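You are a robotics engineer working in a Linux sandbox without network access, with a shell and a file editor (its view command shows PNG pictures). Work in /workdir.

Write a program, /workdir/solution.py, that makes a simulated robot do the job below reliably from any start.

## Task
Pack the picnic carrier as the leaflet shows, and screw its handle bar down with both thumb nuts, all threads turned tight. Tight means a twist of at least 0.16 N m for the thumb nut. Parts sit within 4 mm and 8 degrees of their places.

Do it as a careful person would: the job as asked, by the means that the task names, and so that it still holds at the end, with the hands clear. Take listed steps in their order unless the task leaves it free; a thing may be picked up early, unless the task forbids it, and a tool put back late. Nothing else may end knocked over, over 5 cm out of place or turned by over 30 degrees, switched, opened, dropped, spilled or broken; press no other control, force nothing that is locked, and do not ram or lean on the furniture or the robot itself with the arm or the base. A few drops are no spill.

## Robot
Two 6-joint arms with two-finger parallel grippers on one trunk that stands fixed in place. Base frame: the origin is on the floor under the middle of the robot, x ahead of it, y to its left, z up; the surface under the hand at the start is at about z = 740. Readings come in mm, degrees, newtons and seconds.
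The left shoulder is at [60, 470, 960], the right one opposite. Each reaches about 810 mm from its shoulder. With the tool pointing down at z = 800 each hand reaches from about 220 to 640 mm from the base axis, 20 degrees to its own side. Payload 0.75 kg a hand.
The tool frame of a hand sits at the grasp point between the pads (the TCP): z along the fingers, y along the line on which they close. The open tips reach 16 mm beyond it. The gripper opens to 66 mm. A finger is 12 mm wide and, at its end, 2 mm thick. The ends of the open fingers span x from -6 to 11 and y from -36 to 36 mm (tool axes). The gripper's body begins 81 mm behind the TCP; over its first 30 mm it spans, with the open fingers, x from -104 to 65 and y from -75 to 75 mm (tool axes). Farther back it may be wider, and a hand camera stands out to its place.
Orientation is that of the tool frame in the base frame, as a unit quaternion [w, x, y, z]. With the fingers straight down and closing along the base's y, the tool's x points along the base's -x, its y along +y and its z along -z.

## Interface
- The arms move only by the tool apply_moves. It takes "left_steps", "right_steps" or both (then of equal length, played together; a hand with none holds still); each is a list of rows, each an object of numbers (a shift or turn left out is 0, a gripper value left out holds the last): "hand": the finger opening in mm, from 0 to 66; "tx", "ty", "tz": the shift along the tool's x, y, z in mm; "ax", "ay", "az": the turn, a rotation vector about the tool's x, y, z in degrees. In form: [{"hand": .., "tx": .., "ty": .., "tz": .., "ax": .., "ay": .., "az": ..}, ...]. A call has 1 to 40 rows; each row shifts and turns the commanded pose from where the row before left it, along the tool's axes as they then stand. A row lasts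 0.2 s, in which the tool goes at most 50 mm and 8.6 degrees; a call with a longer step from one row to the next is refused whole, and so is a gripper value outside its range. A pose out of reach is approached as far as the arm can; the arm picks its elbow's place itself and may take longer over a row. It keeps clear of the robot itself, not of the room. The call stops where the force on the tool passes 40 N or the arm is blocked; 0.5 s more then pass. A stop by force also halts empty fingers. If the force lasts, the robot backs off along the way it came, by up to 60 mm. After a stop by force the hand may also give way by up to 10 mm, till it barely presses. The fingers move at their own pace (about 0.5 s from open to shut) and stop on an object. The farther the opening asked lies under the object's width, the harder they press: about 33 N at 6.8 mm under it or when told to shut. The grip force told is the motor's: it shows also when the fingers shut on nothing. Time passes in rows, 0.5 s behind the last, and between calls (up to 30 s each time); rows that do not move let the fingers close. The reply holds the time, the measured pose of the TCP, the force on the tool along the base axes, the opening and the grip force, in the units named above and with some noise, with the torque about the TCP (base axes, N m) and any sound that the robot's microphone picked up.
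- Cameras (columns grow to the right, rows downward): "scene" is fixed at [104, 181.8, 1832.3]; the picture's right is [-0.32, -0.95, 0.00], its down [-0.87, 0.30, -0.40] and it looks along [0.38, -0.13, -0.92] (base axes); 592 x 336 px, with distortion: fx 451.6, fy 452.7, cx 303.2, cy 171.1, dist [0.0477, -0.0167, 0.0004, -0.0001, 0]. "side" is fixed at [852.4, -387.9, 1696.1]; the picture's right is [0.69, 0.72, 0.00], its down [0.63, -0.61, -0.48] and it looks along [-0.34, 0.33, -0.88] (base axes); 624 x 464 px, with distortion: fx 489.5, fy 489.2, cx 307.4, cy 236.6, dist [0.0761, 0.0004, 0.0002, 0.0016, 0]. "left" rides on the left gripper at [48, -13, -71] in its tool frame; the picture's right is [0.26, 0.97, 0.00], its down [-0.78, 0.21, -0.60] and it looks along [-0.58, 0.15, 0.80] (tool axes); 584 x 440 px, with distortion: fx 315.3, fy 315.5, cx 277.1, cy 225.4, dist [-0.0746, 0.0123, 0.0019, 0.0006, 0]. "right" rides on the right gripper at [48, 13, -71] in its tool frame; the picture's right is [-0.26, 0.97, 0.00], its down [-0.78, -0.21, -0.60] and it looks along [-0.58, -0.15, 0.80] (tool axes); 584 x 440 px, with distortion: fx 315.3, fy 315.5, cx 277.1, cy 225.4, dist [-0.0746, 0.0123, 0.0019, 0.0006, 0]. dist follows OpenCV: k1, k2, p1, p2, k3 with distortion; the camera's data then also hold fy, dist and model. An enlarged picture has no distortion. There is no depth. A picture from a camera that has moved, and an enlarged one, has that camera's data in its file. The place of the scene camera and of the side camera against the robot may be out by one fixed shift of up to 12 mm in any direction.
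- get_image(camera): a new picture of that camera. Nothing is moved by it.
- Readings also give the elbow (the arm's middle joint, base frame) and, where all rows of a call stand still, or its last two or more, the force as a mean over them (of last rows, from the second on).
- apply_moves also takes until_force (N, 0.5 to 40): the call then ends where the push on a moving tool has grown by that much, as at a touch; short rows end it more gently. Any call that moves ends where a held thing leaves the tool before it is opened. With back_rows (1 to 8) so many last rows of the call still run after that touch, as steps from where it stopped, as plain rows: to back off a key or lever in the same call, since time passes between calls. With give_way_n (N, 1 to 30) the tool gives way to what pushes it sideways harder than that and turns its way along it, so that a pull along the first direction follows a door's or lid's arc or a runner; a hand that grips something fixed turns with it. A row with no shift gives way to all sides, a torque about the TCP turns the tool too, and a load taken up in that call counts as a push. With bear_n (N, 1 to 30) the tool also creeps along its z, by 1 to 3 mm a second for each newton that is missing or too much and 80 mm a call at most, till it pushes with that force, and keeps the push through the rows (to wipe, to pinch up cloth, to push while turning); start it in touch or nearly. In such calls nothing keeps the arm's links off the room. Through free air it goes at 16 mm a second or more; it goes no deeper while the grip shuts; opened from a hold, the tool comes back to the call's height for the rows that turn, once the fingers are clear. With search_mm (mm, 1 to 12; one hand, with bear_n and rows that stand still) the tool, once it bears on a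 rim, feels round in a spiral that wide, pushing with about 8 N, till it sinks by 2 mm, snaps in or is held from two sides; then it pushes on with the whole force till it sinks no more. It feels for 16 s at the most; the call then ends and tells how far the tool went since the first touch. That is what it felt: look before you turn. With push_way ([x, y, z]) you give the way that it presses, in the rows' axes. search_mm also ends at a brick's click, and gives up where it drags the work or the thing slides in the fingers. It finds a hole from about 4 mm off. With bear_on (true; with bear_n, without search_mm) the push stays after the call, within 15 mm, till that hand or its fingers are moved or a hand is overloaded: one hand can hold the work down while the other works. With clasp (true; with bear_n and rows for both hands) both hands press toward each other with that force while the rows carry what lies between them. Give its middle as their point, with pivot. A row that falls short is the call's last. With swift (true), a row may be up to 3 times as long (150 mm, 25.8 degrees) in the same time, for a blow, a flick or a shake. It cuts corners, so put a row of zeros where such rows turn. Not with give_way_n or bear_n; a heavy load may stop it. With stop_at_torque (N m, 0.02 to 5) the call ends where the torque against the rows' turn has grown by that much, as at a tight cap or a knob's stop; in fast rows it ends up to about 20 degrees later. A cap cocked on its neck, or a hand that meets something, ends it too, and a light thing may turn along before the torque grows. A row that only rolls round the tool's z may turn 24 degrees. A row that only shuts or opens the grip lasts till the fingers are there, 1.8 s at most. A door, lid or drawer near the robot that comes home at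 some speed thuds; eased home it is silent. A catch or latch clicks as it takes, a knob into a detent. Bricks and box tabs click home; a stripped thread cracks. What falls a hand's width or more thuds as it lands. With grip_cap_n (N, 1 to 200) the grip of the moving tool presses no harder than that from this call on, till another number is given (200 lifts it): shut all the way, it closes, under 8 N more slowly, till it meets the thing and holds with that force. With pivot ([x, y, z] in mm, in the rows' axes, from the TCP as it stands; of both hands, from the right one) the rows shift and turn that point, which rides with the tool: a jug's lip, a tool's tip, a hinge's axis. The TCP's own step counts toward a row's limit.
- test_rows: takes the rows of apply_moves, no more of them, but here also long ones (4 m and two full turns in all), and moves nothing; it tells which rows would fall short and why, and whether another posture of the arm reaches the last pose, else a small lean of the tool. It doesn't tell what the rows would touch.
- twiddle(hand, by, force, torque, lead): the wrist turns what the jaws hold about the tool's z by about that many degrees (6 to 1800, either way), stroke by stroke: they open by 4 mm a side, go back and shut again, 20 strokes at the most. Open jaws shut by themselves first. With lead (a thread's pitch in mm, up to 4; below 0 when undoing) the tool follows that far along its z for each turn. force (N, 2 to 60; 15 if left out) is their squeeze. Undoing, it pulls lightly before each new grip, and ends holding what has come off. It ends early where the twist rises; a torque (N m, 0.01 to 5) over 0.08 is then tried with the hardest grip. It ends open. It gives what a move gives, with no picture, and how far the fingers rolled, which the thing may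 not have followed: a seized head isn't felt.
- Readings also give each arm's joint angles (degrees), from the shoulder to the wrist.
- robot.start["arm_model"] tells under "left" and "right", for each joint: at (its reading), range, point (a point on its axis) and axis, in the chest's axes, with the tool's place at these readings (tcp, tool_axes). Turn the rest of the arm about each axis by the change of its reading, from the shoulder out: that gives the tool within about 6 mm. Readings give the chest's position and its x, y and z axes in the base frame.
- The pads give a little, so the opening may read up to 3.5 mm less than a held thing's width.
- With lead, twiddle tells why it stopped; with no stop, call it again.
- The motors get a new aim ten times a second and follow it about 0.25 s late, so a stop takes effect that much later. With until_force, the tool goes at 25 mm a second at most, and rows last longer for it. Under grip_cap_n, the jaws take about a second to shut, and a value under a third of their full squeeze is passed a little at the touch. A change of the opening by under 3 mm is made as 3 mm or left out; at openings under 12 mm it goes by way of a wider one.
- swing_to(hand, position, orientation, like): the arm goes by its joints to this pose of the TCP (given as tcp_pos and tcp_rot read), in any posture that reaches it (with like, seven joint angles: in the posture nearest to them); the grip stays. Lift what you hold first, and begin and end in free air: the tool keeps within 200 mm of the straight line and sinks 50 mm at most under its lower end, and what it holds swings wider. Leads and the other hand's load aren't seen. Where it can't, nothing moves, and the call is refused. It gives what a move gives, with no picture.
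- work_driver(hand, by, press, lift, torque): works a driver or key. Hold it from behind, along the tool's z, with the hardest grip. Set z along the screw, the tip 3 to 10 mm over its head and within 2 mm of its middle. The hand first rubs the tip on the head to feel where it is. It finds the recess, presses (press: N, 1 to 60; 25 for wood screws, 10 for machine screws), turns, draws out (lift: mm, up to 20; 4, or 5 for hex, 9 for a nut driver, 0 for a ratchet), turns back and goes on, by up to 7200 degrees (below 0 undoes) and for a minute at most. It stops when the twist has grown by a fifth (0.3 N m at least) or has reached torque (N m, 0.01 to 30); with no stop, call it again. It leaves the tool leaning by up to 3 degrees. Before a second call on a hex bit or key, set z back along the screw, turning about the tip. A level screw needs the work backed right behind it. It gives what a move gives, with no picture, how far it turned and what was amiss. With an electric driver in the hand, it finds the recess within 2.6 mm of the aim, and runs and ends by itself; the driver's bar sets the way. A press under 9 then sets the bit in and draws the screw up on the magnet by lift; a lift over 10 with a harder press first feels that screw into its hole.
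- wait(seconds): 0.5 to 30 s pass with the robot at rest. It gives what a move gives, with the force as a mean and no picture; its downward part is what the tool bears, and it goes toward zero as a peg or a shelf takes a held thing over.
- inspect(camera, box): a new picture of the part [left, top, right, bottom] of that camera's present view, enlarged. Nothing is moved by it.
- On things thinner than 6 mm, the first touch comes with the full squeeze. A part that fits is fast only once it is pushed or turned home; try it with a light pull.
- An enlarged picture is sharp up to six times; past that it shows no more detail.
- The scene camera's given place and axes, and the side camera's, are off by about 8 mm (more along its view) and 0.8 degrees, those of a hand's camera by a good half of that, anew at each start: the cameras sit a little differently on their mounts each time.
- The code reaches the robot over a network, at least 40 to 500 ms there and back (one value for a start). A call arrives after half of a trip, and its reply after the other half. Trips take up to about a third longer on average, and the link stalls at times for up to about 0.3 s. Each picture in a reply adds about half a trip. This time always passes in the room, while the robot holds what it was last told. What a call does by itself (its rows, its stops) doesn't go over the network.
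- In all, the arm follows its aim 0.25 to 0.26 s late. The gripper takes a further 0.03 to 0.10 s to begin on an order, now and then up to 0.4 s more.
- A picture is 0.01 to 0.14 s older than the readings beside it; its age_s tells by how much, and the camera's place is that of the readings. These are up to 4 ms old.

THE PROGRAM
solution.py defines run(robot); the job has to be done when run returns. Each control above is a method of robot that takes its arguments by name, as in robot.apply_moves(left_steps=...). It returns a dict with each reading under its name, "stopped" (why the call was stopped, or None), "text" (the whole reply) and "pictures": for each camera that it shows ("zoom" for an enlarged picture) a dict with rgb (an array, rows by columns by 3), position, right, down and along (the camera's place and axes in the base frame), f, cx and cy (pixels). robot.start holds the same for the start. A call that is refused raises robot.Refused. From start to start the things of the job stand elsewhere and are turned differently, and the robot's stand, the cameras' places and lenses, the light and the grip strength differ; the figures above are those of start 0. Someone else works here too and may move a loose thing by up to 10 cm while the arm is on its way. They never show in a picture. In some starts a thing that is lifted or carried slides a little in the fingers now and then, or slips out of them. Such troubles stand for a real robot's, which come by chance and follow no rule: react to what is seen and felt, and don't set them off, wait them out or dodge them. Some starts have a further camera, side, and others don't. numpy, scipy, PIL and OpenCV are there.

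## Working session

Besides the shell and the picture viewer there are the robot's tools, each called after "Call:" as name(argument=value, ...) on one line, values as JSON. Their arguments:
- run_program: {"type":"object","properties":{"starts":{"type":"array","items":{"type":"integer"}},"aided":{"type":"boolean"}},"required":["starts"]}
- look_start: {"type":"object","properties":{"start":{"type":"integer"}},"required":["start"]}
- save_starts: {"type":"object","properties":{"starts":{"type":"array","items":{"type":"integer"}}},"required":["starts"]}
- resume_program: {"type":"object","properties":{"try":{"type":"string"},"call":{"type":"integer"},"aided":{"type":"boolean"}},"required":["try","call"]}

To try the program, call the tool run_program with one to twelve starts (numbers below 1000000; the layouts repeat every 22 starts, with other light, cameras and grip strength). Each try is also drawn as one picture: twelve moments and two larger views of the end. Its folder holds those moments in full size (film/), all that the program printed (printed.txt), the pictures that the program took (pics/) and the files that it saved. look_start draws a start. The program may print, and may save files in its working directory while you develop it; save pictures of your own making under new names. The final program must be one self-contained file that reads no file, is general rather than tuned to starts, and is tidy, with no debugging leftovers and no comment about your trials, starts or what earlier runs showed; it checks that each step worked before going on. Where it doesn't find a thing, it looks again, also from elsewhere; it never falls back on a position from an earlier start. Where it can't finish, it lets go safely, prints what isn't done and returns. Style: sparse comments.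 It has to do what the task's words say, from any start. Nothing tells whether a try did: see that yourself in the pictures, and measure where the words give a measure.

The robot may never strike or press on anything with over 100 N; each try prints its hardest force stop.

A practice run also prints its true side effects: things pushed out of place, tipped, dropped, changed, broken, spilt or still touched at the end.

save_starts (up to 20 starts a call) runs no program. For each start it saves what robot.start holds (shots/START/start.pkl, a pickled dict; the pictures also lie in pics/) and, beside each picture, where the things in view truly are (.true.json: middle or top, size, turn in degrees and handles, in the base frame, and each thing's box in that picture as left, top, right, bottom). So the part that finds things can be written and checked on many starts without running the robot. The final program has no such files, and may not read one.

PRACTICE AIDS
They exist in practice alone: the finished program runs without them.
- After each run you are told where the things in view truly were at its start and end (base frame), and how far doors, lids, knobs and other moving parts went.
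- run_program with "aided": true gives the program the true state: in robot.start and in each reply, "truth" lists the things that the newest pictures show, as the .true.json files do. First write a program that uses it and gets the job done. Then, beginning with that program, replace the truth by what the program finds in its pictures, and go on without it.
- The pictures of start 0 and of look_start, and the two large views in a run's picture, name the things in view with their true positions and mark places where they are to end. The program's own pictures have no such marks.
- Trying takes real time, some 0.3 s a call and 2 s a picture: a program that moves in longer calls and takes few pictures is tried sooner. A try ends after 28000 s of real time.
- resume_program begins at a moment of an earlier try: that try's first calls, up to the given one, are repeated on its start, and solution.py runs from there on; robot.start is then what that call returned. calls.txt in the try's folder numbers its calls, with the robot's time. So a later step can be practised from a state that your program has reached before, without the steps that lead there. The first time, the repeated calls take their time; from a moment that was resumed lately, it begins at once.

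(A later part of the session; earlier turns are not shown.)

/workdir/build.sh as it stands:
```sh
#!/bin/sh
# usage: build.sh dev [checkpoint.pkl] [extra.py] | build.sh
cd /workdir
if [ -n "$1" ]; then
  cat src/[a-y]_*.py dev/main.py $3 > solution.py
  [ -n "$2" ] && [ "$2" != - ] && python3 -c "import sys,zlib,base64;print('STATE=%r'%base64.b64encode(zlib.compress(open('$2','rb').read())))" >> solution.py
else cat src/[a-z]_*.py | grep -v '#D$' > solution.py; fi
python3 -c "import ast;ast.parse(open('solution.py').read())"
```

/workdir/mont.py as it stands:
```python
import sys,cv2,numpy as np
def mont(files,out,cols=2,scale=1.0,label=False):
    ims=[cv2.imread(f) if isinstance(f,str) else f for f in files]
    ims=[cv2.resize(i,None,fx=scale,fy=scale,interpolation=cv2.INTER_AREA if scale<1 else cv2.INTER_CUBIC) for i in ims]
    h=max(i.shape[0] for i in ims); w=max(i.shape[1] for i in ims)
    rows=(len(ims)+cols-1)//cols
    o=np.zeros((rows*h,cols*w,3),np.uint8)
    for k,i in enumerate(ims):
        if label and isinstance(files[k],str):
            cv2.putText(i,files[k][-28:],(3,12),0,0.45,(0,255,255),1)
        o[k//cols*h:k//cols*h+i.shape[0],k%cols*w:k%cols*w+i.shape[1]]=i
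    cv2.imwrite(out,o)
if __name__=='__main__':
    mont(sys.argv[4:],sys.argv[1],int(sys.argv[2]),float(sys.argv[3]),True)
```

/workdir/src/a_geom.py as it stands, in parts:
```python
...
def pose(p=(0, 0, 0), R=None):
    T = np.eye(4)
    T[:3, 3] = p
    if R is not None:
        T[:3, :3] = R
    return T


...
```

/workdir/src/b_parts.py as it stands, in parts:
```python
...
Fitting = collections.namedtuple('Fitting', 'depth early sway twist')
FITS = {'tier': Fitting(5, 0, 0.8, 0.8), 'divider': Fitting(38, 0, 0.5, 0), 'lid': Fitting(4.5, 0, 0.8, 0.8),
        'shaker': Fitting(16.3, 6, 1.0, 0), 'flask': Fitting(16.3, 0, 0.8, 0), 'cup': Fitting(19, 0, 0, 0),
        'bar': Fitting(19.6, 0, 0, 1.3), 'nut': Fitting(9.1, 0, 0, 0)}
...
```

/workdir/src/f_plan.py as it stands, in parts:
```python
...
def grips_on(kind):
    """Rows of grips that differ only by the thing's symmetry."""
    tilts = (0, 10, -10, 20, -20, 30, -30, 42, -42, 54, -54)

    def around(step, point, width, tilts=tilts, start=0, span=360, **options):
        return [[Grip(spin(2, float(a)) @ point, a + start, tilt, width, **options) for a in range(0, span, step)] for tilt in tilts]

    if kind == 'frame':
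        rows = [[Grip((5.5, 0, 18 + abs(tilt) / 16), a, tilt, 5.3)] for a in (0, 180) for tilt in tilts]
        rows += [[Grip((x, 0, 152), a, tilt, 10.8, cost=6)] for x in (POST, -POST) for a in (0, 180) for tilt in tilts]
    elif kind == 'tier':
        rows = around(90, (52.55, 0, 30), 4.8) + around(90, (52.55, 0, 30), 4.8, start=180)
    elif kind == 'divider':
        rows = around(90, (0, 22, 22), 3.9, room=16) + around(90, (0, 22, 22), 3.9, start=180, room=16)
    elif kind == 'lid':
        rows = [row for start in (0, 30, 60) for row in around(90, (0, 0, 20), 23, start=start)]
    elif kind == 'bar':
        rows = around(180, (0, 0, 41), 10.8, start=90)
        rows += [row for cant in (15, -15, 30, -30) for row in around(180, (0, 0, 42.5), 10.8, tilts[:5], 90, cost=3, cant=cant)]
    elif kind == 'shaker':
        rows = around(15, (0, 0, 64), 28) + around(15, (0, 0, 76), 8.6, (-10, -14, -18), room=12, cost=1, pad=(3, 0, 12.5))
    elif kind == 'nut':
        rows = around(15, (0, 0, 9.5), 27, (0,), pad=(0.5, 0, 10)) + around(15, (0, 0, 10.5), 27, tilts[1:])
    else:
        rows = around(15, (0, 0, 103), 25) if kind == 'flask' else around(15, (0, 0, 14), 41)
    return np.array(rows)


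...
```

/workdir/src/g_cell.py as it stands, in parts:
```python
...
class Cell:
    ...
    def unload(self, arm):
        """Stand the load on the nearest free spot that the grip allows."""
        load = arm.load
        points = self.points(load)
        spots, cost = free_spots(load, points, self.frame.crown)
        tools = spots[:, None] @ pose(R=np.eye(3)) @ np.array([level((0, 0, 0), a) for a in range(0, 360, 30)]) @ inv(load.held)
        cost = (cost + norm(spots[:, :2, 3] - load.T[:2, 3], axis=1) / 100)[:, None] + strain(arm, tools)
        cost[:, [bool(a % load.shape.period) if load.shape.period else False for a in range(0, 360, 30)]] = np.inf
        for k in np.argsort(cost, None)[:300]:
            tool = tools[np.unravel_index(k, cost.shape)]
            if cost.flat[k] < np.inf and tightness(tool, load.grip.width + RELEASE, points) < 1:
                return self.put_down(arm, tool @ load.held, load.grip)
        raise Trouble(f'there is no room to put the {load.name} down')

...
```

```bash
cd /workdir; cat src/h_job.py; cat dev/main.py dev/off.py dev/dry.py dev/p2.py
```

```text
class Job(Cell):
    """The leaflet's steps."""

    def prepare(self):
        for arm in self.arms:
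            arm.sync()
        self.persist(self.search, [self.frame, self.leaflet])
        self.persist(self.calibrate, 5)
        self.persist(self.search, self.parts)
        checkpoint(self, 'surveyed') #D

    def place_frame(self):
        """Bring the frame to where the hands reach all of it."""
        station = choose_station(self.arms, self.frame, self.things(self.frame))
        trace('station', self.frame.T[:2, 3], yaw_of(self.frame.T), '->', station[:2, 3], yaw_of(station)) #D
        start = self.frame.T
        for _ in range(12):
            if self.persist(self.work_towards, station):
                break
        if self.frame.T is not start:
            self.persist(self.calibrate, 3)

    def work_towards(self, station):
        """Clear one part from the frame's way, or move the frame. True when nothing is left to do."""
        left = offset(station, self.frame.T)
        arrived = norm(left[:2]) < 8 and abs(left[5]) < 4
        path = slide_path(self.frame.T, self.frame.T if arrived else station, 25)
        swept = np.vstack([put(T, self.frame.footprint) for T in path])
        choices = [(self.clearing(part, path, swept), part) for part in self.parts]
        transfer, part = min((c for c in choices if c[0] and c[0].arm), key=lambda c: c[0].cost, default=(None, None))
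        if transfer:
            trace('clear', part.name, transfer.cost, part.T[:2, 3], '->', transfer.T[:2, 3]) #D
            self.shift(part, transfer)
        elif not arrived:
            self.carry_frame(path)
        return arrived and not transfer

    def clearing(self, part, path, swept):
        """The transfer that takes the part away if it is in the frame's way or would be hemmed in by the carrier."""
        now, carrier = self.points(part), put(path[-1], carrier_before(part.name))
        source = Reach(self.arms, part.kind, part.T, now)
        if not in_the_way(path, part):
            later = Reach(self.arms, part.kind, part.T, np.vstack([self.points(part, self.frame), carrier]))
            if later.taking_costs().min() <= source.taking_costs().min() + REGRIP + 2:
                return None
        seats = [path[-1] @ pose(seat + Z * FITS[part.kind].early) for seat in dict(STEPS)[part.name]]
        spots, stop_cost = free_spots(part, now, swept)
        between = Reach(self.arms, part.kind, spots, np.vstack([now, carrier]))
        return relay(source, Reach(self.arms, part.kind, seats, carrier, True), between, stop_cost, (1, 2, 3))

    def carry_frame(self, path):
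        """Pinch the frame and take it, just off the table, as far along the path as one grip allows."""
        frame = self.frame
        cost = np.maximum.accumulate(strains(self.arms, 'frame', path)[..., 0]) + of_grips('frame', 'cost')[:, 0]
        cost += np.linspace(25, 0, len(path))[:, None, None]
        cost[:4] = np.inf
        posts = put(inv(frame.T), frame.crown[frame.crown[:, 2] > TABLE + 40])
        for k in np.argsort(cost, None):
            end, a, row = np.unravel_index(k, cost.shape)
            arm, grip = self.arms[a], grips_on('frame')[row, 0]
            if cost.flat[k] == np.inf:
                raise Trouble('no hand can move the frame')
            others = posts[norm(posts[:, :2] - put(grip.G, grip.pad)[:2], axis=1) > 30]
            if all(tightness(T @ grip.G, grip.opening, np.vstack([self.points(frame), put(T, others)])) < 1 for T in path[:end + 1]):
                break
        trace('carry', arm.side, row, end, cost.flat[k]) #D
        self.take(arm, frame, grip)
        hover = 0 if put(grip.G, grip.pad)[2] > 100 else 8
        way = [shifted(T, hover * Z) @ inv(frame.held) for T in slide_path(frame.T, path[end], 40)]
        self.expect(arm, arm.move(way[0], 20, learn=False))
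        trace('  lifted', offset(frame.T, path[0]), arm.gap) #D
        self.see_load(arm) #D
        self.expect(arm, arm.follow(timed(arm, arm.joints(np.array(way)), 50.0), learn=False))
        trace('  carried', offset(frame.T, path[end]), arm.gap) #D
        self.see_load(arm) #D
        self.expect(arm, arm.move(shifted(way[-1], -hover * Z), 15, learn=False))
        arm.move(arm.T, 15, learn=False)
        self.let_go(arm)
        frame.T = standing(frame.T)
        self.spot(arm.look(), frame)

    def seat_for(self, kind, seat):
        """The seat's pose in the frame's axes, following the tier or flask under it."""
        under = [part for part in self.packed() if part.kind in ('tier', 'flask') and norm(part.seat[:2, 3] - seat[:2]) < 10]
        if not under:
            return pose(seat)
        below = max(under, key=lambda part: part.seat[2, 3])
        top = put(below.seat, Z * below.height)
        return level((*top[:2], seat[2]), wrap(yaw_of(below.seat), 90) if below.kind == 'tier' else 0)

    def fetch(self, name, seats):
        """Take one of the loose parts of this name so that it can go on one of the seats."""
        kind = name.split()[-1]
        ends = np.array([self.frame.T @ shifted(self.seat_for(kind, seat), FITS[kind].early * Z) for seat in seats])
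        for _ in range(5):
            choices = []
            for part in (part for part in self.parts if part.name == name and part.seat is None):
                points = self.points(part)
                source, target = Reach(self.arms, kind, part.T, points), Reach(self.arms, kind, ends, points, True)
                transfer = relay(source, target)
                if transfer.cost > source.taking_costs().min() + target.cost.min() + REGRIP:
                    spots, stop_cost = free_spots(part, points, self.frame.crown)
                    transfer = relay(source, target, Reach(self.arms, kind, spots, points), stop_cost, (0, 1, 2, 3))
                choices.append((transfer, part))
            transfer, part = min(choices, key=lambda choice: choice[0].cost)
            trace('fetch', name, transfer.cost, transfer.stops, transfer.arm and transfer.T[:2, 3]) #D
            if not transfer.arm:
                self.make_room(part)
            elif transfer.stops:
                self.shift(part, transfer)
            else:
                self.take(transfer.arm, part, transfer.take)
                return transfer.arm, seats[norm(ends - transfer.T, axis=(1, 2)).argmin()], transfer.leave
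        raise Again(f'no grip takes the {name} to its place')

    def make_room(self, wanted):
        """Move the nearest loose part that may be hemming the wanted one in."""
        near = [part for part in self.parts if part.seat is None and part is not wanted
                and norm(part.T[:2, 3] - wanted.T[:2, 3]) < part.radius + part.height + wanted.radius + 30]
        for part in sorted(near, key=lambda part: norm(part.T[:2, 3] - wanted.T[:2, 3]) - part.radius - part.height):
            points = self.points(part)
            spots, stop_cost = free_spots(part, points, self.frame.crown)
            spots = spots[(stop_cost < REGRIP + 1) & (norm(spots[:, :2, 3] - wanted.T[:2, 3], axis=1) > 200)]
            transfer = relay(Reach(self.arms, part.kind, part.T, points), Reach(self.arms, part.kind, spots, points))
            if transfer.arm:
                return self.shift(part, transfer)
        raise Trouble(f'no grip takes the {wanted.name} to its place')

    def observe(self, arm):
        self.see_carrier(arm, self.see_load(arm))

    def pack(self, name, seats):
        """Put one part of this name on one of the seats. Returns that seat."""
        arm, seat, grip = self.fetch(name, seats)
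        part, S = arm.load, self.seat_for(arm.load.kind, seat)
        S = S @ level((0, 0, 0), yaw_of(grip.G @ inv(part.grip.G)))
        if part.kind == 'nut':
            self.start_nut(arm, S)
        else:
            self.insert(arm, S)
        self.let_go(arm)
        self.confirm(arm, part, S)
        return seat

    def insert(self, arm, S):
        """Lower the load onto the seat S, wiggling as it enters."""
        part, (depth, early, sway, twist) = arm.load, FITS[arm.load.kind]

        def goal(up, aside=(0, 0), yaw=0.0):
            return self.frame.T @ S @ level((*aside, up), yaw) @ inv(part.held)

        self.travel(arm, goal(depth + 15))
        self.observe(arm)
        if tilt_of(inv(part.grip.G @ part.held)) > 12:
            raise Again(f'the {part.name} hangs askew')
        for attempt, aside in enumerate([(0, 0), (0, 0), (1.5, 0), (-1.5, 0), (0, 1.5), (0, -1.5), (3, 0), (-3, 0)]):
            self.expect(arm, arm.move(goal(depth + 5), 40))
            self.observe(arm)
            if part.kind == 'bar':
                self.watch_bar(arm)
            self.expect(arm, arm.move(goal(depth + 2.5, aside), 20))
            arm.settle(goal(depth + 2.5, aside), 0.6, part.held[:3, 3])
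            trace('  aligned', offset(arm.T @ part.held, goal(0) @ part.held)) #D
            bottom = early or (0.5 if part.kind == 'cup' else -3)
            low = max(depth - (12 if part.kind == 'bar' else 6), bottom)
            phases = np.linspace(0, 1, 25)
            size = (1 + 0.5 * bool(attempt)) * np.minimum(1, 6 * np.minimum(phases, 1 - phases))
            wiggle = [goal(depth + 2 + s * (low - depth - 2), aside + k * sway * np.array([np.cos(6 * np.pi * s), np.sin(6 * np.pi * s)]),
                           k * twist * np.sin(5 * np.pi * s)) for s, k in zip(phases, size)]
            self.expect(arm, arm.follow(arm.joints(np.array(wiggle)), learn=False))
            trace('  wiggled', low, offset(arm.T @ part.held, goal(0) @ part.held)) #D
            if low > bottom and (inv(self.frame.T @ S) @ part.T)[2, 3] < low + 4:
                self.expect(arm, arm.move(goal(bottom), 20, learn=False))
            self.observe(arm)
            miss = offset(inv(self.frame.T) @ part.T, S)
            trace('  bottom', miss) #D
            if miss[2] < early + (2.2 if depth < 10 else 4):
                arm.move(arm.T, 15, learn=False)
                return
            self.expect(arm, arm.move(shifted(arm.T, Z * (depth + 5 - miss[2])), 20, learn=False))
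        raise Again(f'the {part.name} does not go in')

    def watch_bar(self, arm):
        """The hand's camera can't see the bar's ends, so a fixed camera tells how they stand to the studs."""
        bar, corners = arm.load, np.r_[np.eye(3), -np.eye(3)] * [70, 60, 20]
        for camera in sorted(self.cameras):
            boxes = [self.cameras[camera].box_round(put(self.frame.T, corners + [x, 0, 180])) for x in (POST - 20, 20 - POST)]
            views = [self.fixed_view(camera, box) for box in boxes]
            bar.T = arm.T @ bar.held
            if self.register(camera, views, np.array([3, 3, 3, 0.4, 0.4, 0.4])):
                fit = Fit([(self.furnish(view, bar), bar.shape) for view in views], bar.T, np.array([3, 3, 1, 1, 1, 1]), None, WIDE)
                trace('  bar', camera, fit.score, fit.count, offset(inv(self.frame.T) @ fit.T, inv(self.frame.T) @ bar.T), fit.spread, show='bar', view=self.furnish(views[0], bar), items=[(bar.shape, fit.T)]) #D
                if fit.score > 0.3 and fit.spread[:2].max() < 0.8:
                    bar.T, bar.held = fit.T, inv(arm.T) @ fit.T
                    return

    def confirm(self, arm, part, S):
        """Look whether the part that was let go sits on the seat S."""
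        view = arm.look()
        part.T = self.frame.T @ S @ level((0, 0, 8 * (part.kind == 'nut')), yaw_of(inv(self.frame.T @ S) @ part.T))
        self.see_carrier(arm, view)
        finder = Finder(self.furnish(view, part))
        fit = finder.rate(part, Fit([(finder.view, part.shape)], part.T, np.array([3, 3, 4, 2, 2, 3]), None, WIDE))
        miss = offset(inv(self.frame.T) @ fit.T, S)
        trace('RESULT', part.name, fit.merit, fit.score, miss, show='result', view=finder.view, items=[(part.shape, fit.T)]) #D
        part.T = fit.T
        if fit.merit < 0.12:
            part.lost = True
            raise Again(f'the {part.name} did not stay')
        if part.kind != 'nut':
            stacked = FITS[part.kind].depth < 10
            if norm(miss[:2]) > 3.2 or miss[2] > (2 if stacked else 3.5) or tilt_of(inv(self.frame.T) @ fit.T) > (2 if stacked else 6):
                raise Again(f'the {part.name} does not sit right')
        part.seat = inv(self.frame.T) @ fit.T

    def over_stud(self, arm, S, up, roll, held):
        """The tool pose that has a nut, sitting at held in the fingers, up over the seat S with the wrist at this roll."""
        T = level(put(self.frame.T @ S, up * Z))
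        return T @ level((0, 0, 0), arm.joints(T @ inv(held))[5] - roll) @ inv(held)

    def start_nut(self, arm, S):
        """Set the held nut on its stud and turn it until the thread has it."""
        nut, depth = arm.load, FITS['nut'].depth

        def goal(up, roll=-130, aside=(0, 0)):
            return self.over_stud(arm, S @ pose((*aside, 0)), depth + up, roll, nut.held)

        self.travel(arm, goal(40))
        self.observe(arm)
        if tilt_of(inv(nut.grip.G @ nut.held)) > 7:
            raise Again('the nut hangs askew')
        for aside in [(0, 0), (0, 0), (1.5, 0), (-1.5, 0), (0, 1.5), (0, -1.5)]:
            self.travel(arm, goal(25), margin=3.0)
            self.observe(arm)
            self.expect(arm, arm.move(goal(2, aside=aside), 30))
            arm.settle(goal(2, aside=aside), 0.5, nut.held[:3, 3])
            trace('  aligned', offset(inv(self.frame.T) @ arm.T @ nut.held, S)[:3]) #D
            turning = [goal(max(2 - k * 0.7, -5.5), -130 + 7.5 * k, aside) for k in range(38)]
            self.expect(arm, arm.follow(arm.joints(np.array(turning)), learn=False))
            self.observe(arm)
            miss = offset(inv(self.frame.T) @ nut.T, S)
            trace('  turned', miss[:3], arm.twist) #D
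            if miss[2] < depth - 1.8 and norm(miss[:2]) < 3:
                arm.move(arm.T, 15, learn=False)
                return
            self.expect(arm, arm.move(shifted(arm.T, 12 * Z), 20, learn=False))
        raise Again('the nut does not start on its stud')

    def tighten(self, nut):
        """Run a started nut down, stroke by stroke, and turn it tight."""
        S = pose((np.sign(nut.seat[0, 3]) * POST, 0, POST_TOP + 10.5))
        centred, deep = (inv(Grip((0, 0, 9.5), 90, 0, 27, pad=(x, 0, 10)).G) for x in (0.5, 2.5))
        arm = min(self.arms, key=lambda arm: strain(arm, self.over_stud(arm, S, 5, 0, centred)))
        idle, up, home = [], nut.seat[2, 3] - S[2, 3], False
        self.travel(arm, self.over_stud(arm, S, up + 25, -140, centred), 38, margin=3.0)
        for _ in range(20):
            self.see_carrier(arm, arm.look())
            tool = self.over_stud(arm, S, up, -60 if home else -145, deep if home else centred)
            self.expect(arm, arm.move(tool, 40))
            arm.settle(tool, 0.7, (0, 0, 10), 3)
            arm.fingers(0, grip_cap_n=200)
            trace('  grip', offset(arm.T, tool)[:3], arm.gap, 'up', up) #D
            if not 23 < arm.gap < 29:
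                raise Again('the fingers miss the nut')
            if home and self.twist_home(arm, np.median(idle) if idle else 0.15):
                self.let_go(arm)
                arm.sync()
                return
            before = arm.q[5]
            if not home and arm.roll(290, 15.0, stop_at_torque=0.08):
                idle.append(arm.twist)
                up = max(up - 290 / 360, 0)
                trace('  stroke', arm.twist, arm.gap, arm.q[5]) #D
                arm.fingers(38)
                arm.roll(-290)
            else:
                trace('  met', arm.twist, arm.gap, arm.q[5] - before) #D
                up, home = max(up - (arm.q[5] - before) / 360, 0), not home
                arm.play([arm.aim, shifted(arm.aim, 10 * Z), shifted(arm.aim, 30 * Z)], 38)
                arm.sync()
                self.travel(arm, self.over_stud(arm, S, up + 25, -60 if home else -145, centred), margin=3.0)
            nut.seat = shifted(S, up * Z)
        raise Trouble('a nut does not come tight')

    def twist_home(self, arm, idle):
        """Turn on by small steps. True once the twist, less the wrist's own friction, is well over what is asked."""
        twists, gap = [0.0], arm.gap
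        for _ in range(30):
            arm.roll(3.0 if twists[-1] < 0.08 else 1.0)
            twists.append(arm.twist - idle)
            if min(twists[-2:]) > 0.25 or arm.gap < gap - 2:
                break
        trace('  twists', idle, np.array(twists), gap, arm.gap) #D
        arm.roll(-2.0)
        return np.sort(twists)[-2] > 0.22

    def run(self):
        self.todo = [name for name, seats in STEPS for _ in seats] if not RESUMED else self.todo
        if self.frame.lost:
            self.prepare()
        if len(self.calibration.places) < 2 and not self.packed():
            self.place_frame()
        for name, seats in STEPS:
            seats = [s for s in seats if not any(p.name == name and norm(p.seat[:2, 3] - s[:2]) < 10 for p in self.packed())]
            while seats:
                checkpoint(self, name) #D
                seats.remove(self.persist(self.pack, name, seats))
                if name == 'nut':
                    checkpoint(self, 'tighten') #D
                    nut = next(p for p in self.packed() if p.kind == 'nut' and not hasattr(p, 'tight'))
                    self.persist(self.tighten, nut)
                    nut.tight = True
                self.todo.remove(name)
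        self.park_both()


import pickle, time, traceback, base64, zlib
np.set_printoptions(precision=2, suppress=True, linewidth=200)
RESUMED = False
LOG, NSHOT, T0 = [], [0], time.time()
class Rec:
    def __init__(s, robot): s.r = robot; s.start = robot.start; s.Refused = robot.Refused; LOG.append(('start', {}, robot.start))
    def __getattr__(s, name):
        def f(**k):
            r = getattr(s.r, name)(**k); LOG.append((name, k, r)); return r
        return f
def overlay(view, items, k=1):
    im = cv2.resize(view.rgb[..., ::-1].clip(0, 255).astype(np.uint8), None, fx=k, fy=k, interpolation=cv2.INTER_CUBIC)
    for n, (shape, T) in enumerate(items):
        for u in view.pixels(put(T, view.outline(shape, T)[0])):
            cv2.circle(im, tuple(((u + .5) * k * 16 - 8).astype(int)), 8, [(255, 255, 0), (255, 0, 255), (0, 255, 0)][n % 3], -1, cv2.LINE_AA, 4)
    return im
def trace(*a, show=None, view=None, items=(), quiet=False):
    n = len(LOG) - 1 + BASE_CALL
    print(n, *[f'{x:.2f}' if isinstance(x, (float, np.floating)) else x for x in a])
    if show: NSHOT[0] += 1; cv2.imwrite(f'o{n:04d}_{NSHOT[0] % 10}{show}.jpg', overlay(view, items), [1, 88])
def state_of(job):
    return dict(arms=[{k: v for k, v in a.__dict__.items() if k not in ('robot', 'both', 'load')} for a in job.arms],
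        things=[{k: v for k, v in t.__dict__.items() if k in ('T', 'seat', 'lost', 'not_at', 'tight')} for t in [job.frame, job.leaflet] + job.parts],
        cams={k: v.T for k, v in job.cameras.items()}, todo=job.todo, x=job.calibration.x, places=job.calibration.places,
        mounts=[job.calibration.mounts[a] for a in job.arms], sights=[(job.arms.index(s[0]), *s[1:]) for s in job.calibration.sights],
        pics={k: {**p, 'rgb': p['rgb'].shape} for k, p in job.robot.start['pictures'].items()}, call=len(LOG) - 1 + BASE_CALL,
        start={k: job.robot.start[k] for k in ('arm_model', 'chest position')})
def checkpoint(job, tag):
    print('=====', len(LOG) - 1 + BASE_CALL, tag, f'real {time.time() - T0:.0f}')
    pickle.dump(state_of(job), open(f'cp{len(LOG) - 1 + BASE_CALL:04d}.pkl', 'wb'))
def restore(robot, st):
    last = dict(robot.start)
    robot.start = {**last, **st['start'], 'pictures': {k: {**p, 'rgb': np.zeros(p['rgb'], np.uint8)} for k, p in st['pics'].items()}}
    for a in st['arms']:
        s = a['side']
        for k, v in ((s + '_tcp_rot', [1, 0, 0, 0]), (s + '_tcp_pos', [0, 0, 0]), (s + '_finger_gap', 0), (s + '_wrist_torque', [0, 0, 0]), (s + '_joint angles', [])): robot.start.setdefault(k, v)
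    job = Job(robot)
    for a, d in zip(job.arms, st['arms']): a.__dict__.update(d)
    for t, d in zip([job.frame, job.leaflet] + job.parts, st['things']): t.__dict__.update(d)
    for k, T in st['cams'].items(): job.cameras[k].T = T
    c = job.calibration; job.todo, c.x, c.places, c.mounts = st['todo'], st['x'], st['places'], dict(zip(job.arms, st['mounts']))
    c.sights = [(job.arms[s[0]], *s[1:]) for s in st['sights']]
    return job
BASE_CALL = 0
def run(robot):
    global RESUMED, BASE_CALL
    robot = Rec(robot)
    try:
        if 'STATE' in globals():
            st = pickle.loads(zlib.decompress(base64.b64decode(STATE))); job = restore(robot, st); RESUMED = True; BASE_CALL = st['call']
        else: job = Job(robot)
        job.run(); print('FINISHED', f'real {time.time() - T0:.0f}')
    except Exception: traceback.print_exc(file=__import__('sys').stdout)
    finally:
        for n, k, r in LOG:
            for p in r.get('pictures', {}).values(): p['rgb'] = p['rgb'].shape
        pickle.dump(LOG, open('log.pkl', 'wb'))
        print('\n'.join(['.' * 99] * 24)); print('END', job.todo)
import sys,glob,pickle,os,json
os.environ['OMP_NUM_THREADS']='1'
sys.path[:0]=['/workdir']
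exec(compile(''.join(open(f).read() for f in sorted(glob.glob('/workdir/src/[a-y]_*.py')))+open('/workdir/dev/main.py').read(),'/workdir/solution.py','exec'))
from mont import mont
NAME={'carrier frame':'frame','cross divider':'divider','tier lid':'lid','sake flask':'flask','sake cup':'cup','spice shaker':'shaker','handle bar':'bar','thumb nut':'nut'}
def truth_pose(t): return level([*t['centre'][:2],TABLE],t['yaw'])
exec(open('/workdir/dev/off.py').read())
import lay
checkpoint=lambda *a:None
class Dry(Job):
    def take(s,arm,t,g): arm.load=t; t.grip=g; t.held=inv(g.G); s.out.append(f'{t.name[:5]}:{arm.side[0]}{g.tilt}({strain(arm,t.T@g.G):.0f}+{tightness(t.T@g.G,g.opening,s.points(t)):.0f})')
    def put_down(s,arm,T,g): arm.load.T=T; arm.load=None; s.out[-1]+='v'
    def calibrate(s,n): pass
    def carry_frame(s,path): s.frame.T=path[-1]; s.out.append('FRAME')
    def pack(s,name,seats):
        arm,seat,g=s.fetch(name,seats); t=arm.load; T=s.frame.T@pose(seat); T2=shifted(T,FITS[t.kind].early*Z)@g.G
        s.out[-1]+=f'>({strain(arm,T2):.0f}+{tightness(T2,g.width+RELEASE,s.points(t)):.0f})'; t.seat=pose(seat); t.T=T; arm.load=None; return seat
    def tighten(s,n): pass
    def park_both(s): pass
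    def recover(s): pass
trace=lambda *a,**k:None
for n in map(int,sys.argv[1:]):
    st=pickle.load(open(f'/workdir/shots/{n}/start.pkl','rb')); j=Dry(type('R',(),{'start':st})); j.out=[]; t0=time.time()
    for t in lay.things(n):
        if t['name']=='leaflet': continue
        x=next(x for x in [j.frame]+j.parts if x.name==NAME.get(t['name'],t['name']) and x.lost); x.T=truth_pose(t); x.lost=False
    try: j.run()
    except Trouble as e: j.out.append('TROUBLE '+str(e))
    print(n,f'{time.time()-t0:.0f}s',len(j.out),*j.out,flush=True)
exec(open('/workdir/dev/off.py').read())
P=carrier_before('shaker')+Z*TABLE
def clear(blocks,T):
    for m in np.arange(0,15,.5):
        if rise_over(blocks,T,P,m): return m
    return 15
for early in (3,6,9):
  for tilt in (0,-6,-10,-14,-18,-24,-30,10,20,30,42,-42,54,-54):
    out=[]
    for b in range(0,181,15):
        g=Grip((0,0,76),b,tilt,8.6,pad=(3,0,12.5)); T=pose((91,0,TABLE+13+early))@g.G
        out.append((clear(finger_shape(18).solids,T),clear(HAND,T)))
    if max(min(o) for o in out)>2: print(early,tilt,*[f'{15*k}:{a:.0f}/{b:.0f}' for k,(a,b) in enumerate(out) if min(a,b)>1])
```

```bash
cd /workdir; python3 - <<'E'
import re
p='src/f_plan.py'; s=open(p).read()
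s=s.replace("8.6, (-10, -14, -18), room=12","8.6, (-14,), room=12"); open(p,'w').write(s)
p='src/b_parts.py'; s=open(p).read()
s=s.replace("'shaker': Fitting(16.3, 6, 1.0, 0)","'shaker': Fitting(16.3, 8, 1.0, 0)"); open(p,'w').write(s)
p='src/g_cell.py'; s=open(p).read()
s=s.replace("spots[:, None] @ pose(R=np.eye(3)) @ np.array","spots[:, None] @ np.array"); open(p,'w').write(s)
E
./build.sh dev; git add -A src dev build.sh; git commit -qm "full program, first version"; python3 dev/dry.py 0 1 2
```

```text
0 17s 19 divid:l0.0(0+0)v FRAME green:l0.0(0+0)>(0+0) divid:l0.0(0+0)>(0+0) white:l0.0(0+0)>(0+0) pink :l0.0(0+0)>(0+0) lid:l0.0(0+0)>(0+0) shake:r14.0(0+0)>(1+1) flask:r30.0(0+0)v flask:r0.0(0+0)>(0+0) flask:r54.0(2+0)v flask:r0.0(0+0)>(0+0) cup:r10.0(1+0)>(0+0) cup:r30.0(1+0)v cup:r0.0(0+0)>(0+0) bar:r10.0(0+0)>(0+0) nut:r0.0(0+0)>(0+3) nut:l42.0(1+0)v nut:l0.0(0+0)>(0+3)
1 15s 17 divid:r0.0(0+0)v FRAME green:l0.0(0+0)>(0+0) divid:r0.0(0+0)>(0+0) white:l0.0(0+0)>(0+0) pink :l0.0(0+0)>(0+0) lid:l10.0(0+0)>(2+0) shake:r14.0(0+0)>(0+1) flask:r0.0(1+0)>(0+0) flask:l10.0(0+0)>(1+0) cup:l20.0(0+0)>(0+1) cup:l30.0(1+0)v cup:l0.0(0+0)>(0+0) bar:r0.0(0+0)>(0+0) nut:r0.0(0+0)>(0+3) nut:r42.0(0+0)v nut:l0.0(0+0)>(0+3)
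2 19s 17 divid:r0.0(0+0)v nut:r0.0(0+0)v FRAME green:l10.0(0+0)>(1+1) divid:r0.0(0+0)>(0+0) white:l10.0(0+0)>(1+1) pink :l10.0(0+0)>(2+0) lid:l20.0(0+0)>(1+0) shake:r14.0(0+0)>(0+1) flask:r0.0(0+0)>(0+0) flask:r0.0(0+0)>(0+0) cup:r0.0(0+0)>(0+0) cup:r42.0(1+0)v cup:r0.0(0+0)>(0+0) bar:r0.0(0+0)>(0+0) nut:r0.0(0+0)>(0+3) nut:r0.0(2+3)>(1+3)bash: git: command not found
bash: git: command not found
```

Call:
run_program(starts=[0])

```text
start 0: the program ran to its end; ended at 669 s after 362 calls; force stops 0; side effects: none; picture: runs/027_start0/film.png
truly, at the start (base frame, mm): carrier frame middle [502.0, 53.0, 836.0], turned -94.0 degrees; green tier middle [604.0, 469.0, 763.0], turned -87.0 degrees; white tier middle [441.0, 424.0, 763.0], turned 6.0 degrees; pink tier middle [591.0, 286.0, 763.0], turned 99.0 degrees; cross divider middle [347.0, -39.0, 755.0], turned -85.0 degrees; tier lid middle [442.0, 265.0, 754.0], turned -86.0 degrees; sake flask middle [632.0, -129.0, 798.0], turned -117.0 degrees; sake cup middle [663.0, -335.0, 754.0], turned 130.0 degrees; sake flask middle [658.0, -40.0, 798.0], turned 7.0 degrees; sake cup middle [360.0, -164.0, 754.0], turned 135.0 degrees; spice shaker middle [493.0, -141.0, 780.0], turned 19.0 degrees; handle bar middle [443.0, -394.0, 765.0], turned 28.0 degrees; thumb nut middle [288.0, -178.0, 748.0], turned -65.0 degrees; thumb nut middle [508.0, -239.0, 748.0], turned 47.0 degrees
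truly, at the end (base frame, mm): carrier frame middle [356.0, 7.0, 836.0], turned -89.0 degrees; green tier middle [356.0, 54.0, 778.0], turned 1.0 degrees; white tier middle [356.0, 53.0, 820.0], turned 91.0 degrees; pink tier middle [357.0, 52.0, 862.0], turned 91.0 degrees; tier lid middle [358.0, 52.0, 895.0], turned -89.0 degrees; sake flask middle [632.0, -129.0, 798.0], turned -117.0 degrees; sake cup middle [663.0, -335.0, 754.0], turned 130.0 degrees; sake flask middle [658.0, -40.0, 798.0], turned 7.0 degrees; sake cup middle [360.0, -164.0, 754.0], turned 135.0 degrees; spice shaker middle [493.0, -141.0, 780.0], turned 19.0 degrees; handle bar middle [443.0, -394.0, 765.0], turned 28.0 degrees; thumb nut middle [288.0, -178.0, 748.0], turned -65.0 degrees; thumb nut middle [508.0, -239.0, 748.0], turned 47.0 degrees
he shaker is nowhere to be seen
...................................................................................................
...................................................................................................
...................................................................................................
...................................................................................................
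...................................................................................................
...................................................................................................
...................................................................................................
...................................................................................................
...................................................................................................
...................................................................................................
...................................................................................................
...................................................................................................
...................................................................................................
...................................................................................................
...................................................................................................
...................................................................................................
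...................................................................................................
...................................................................................................
...................................................................................................
...................................................................................................
...................................................................................................
...................................................................................................
...................................................................................................
...................................................................................................
END ['shaker', 'flask', 'flask', 'cup', 'cup', 'bar', 'nut', 'nut']
```

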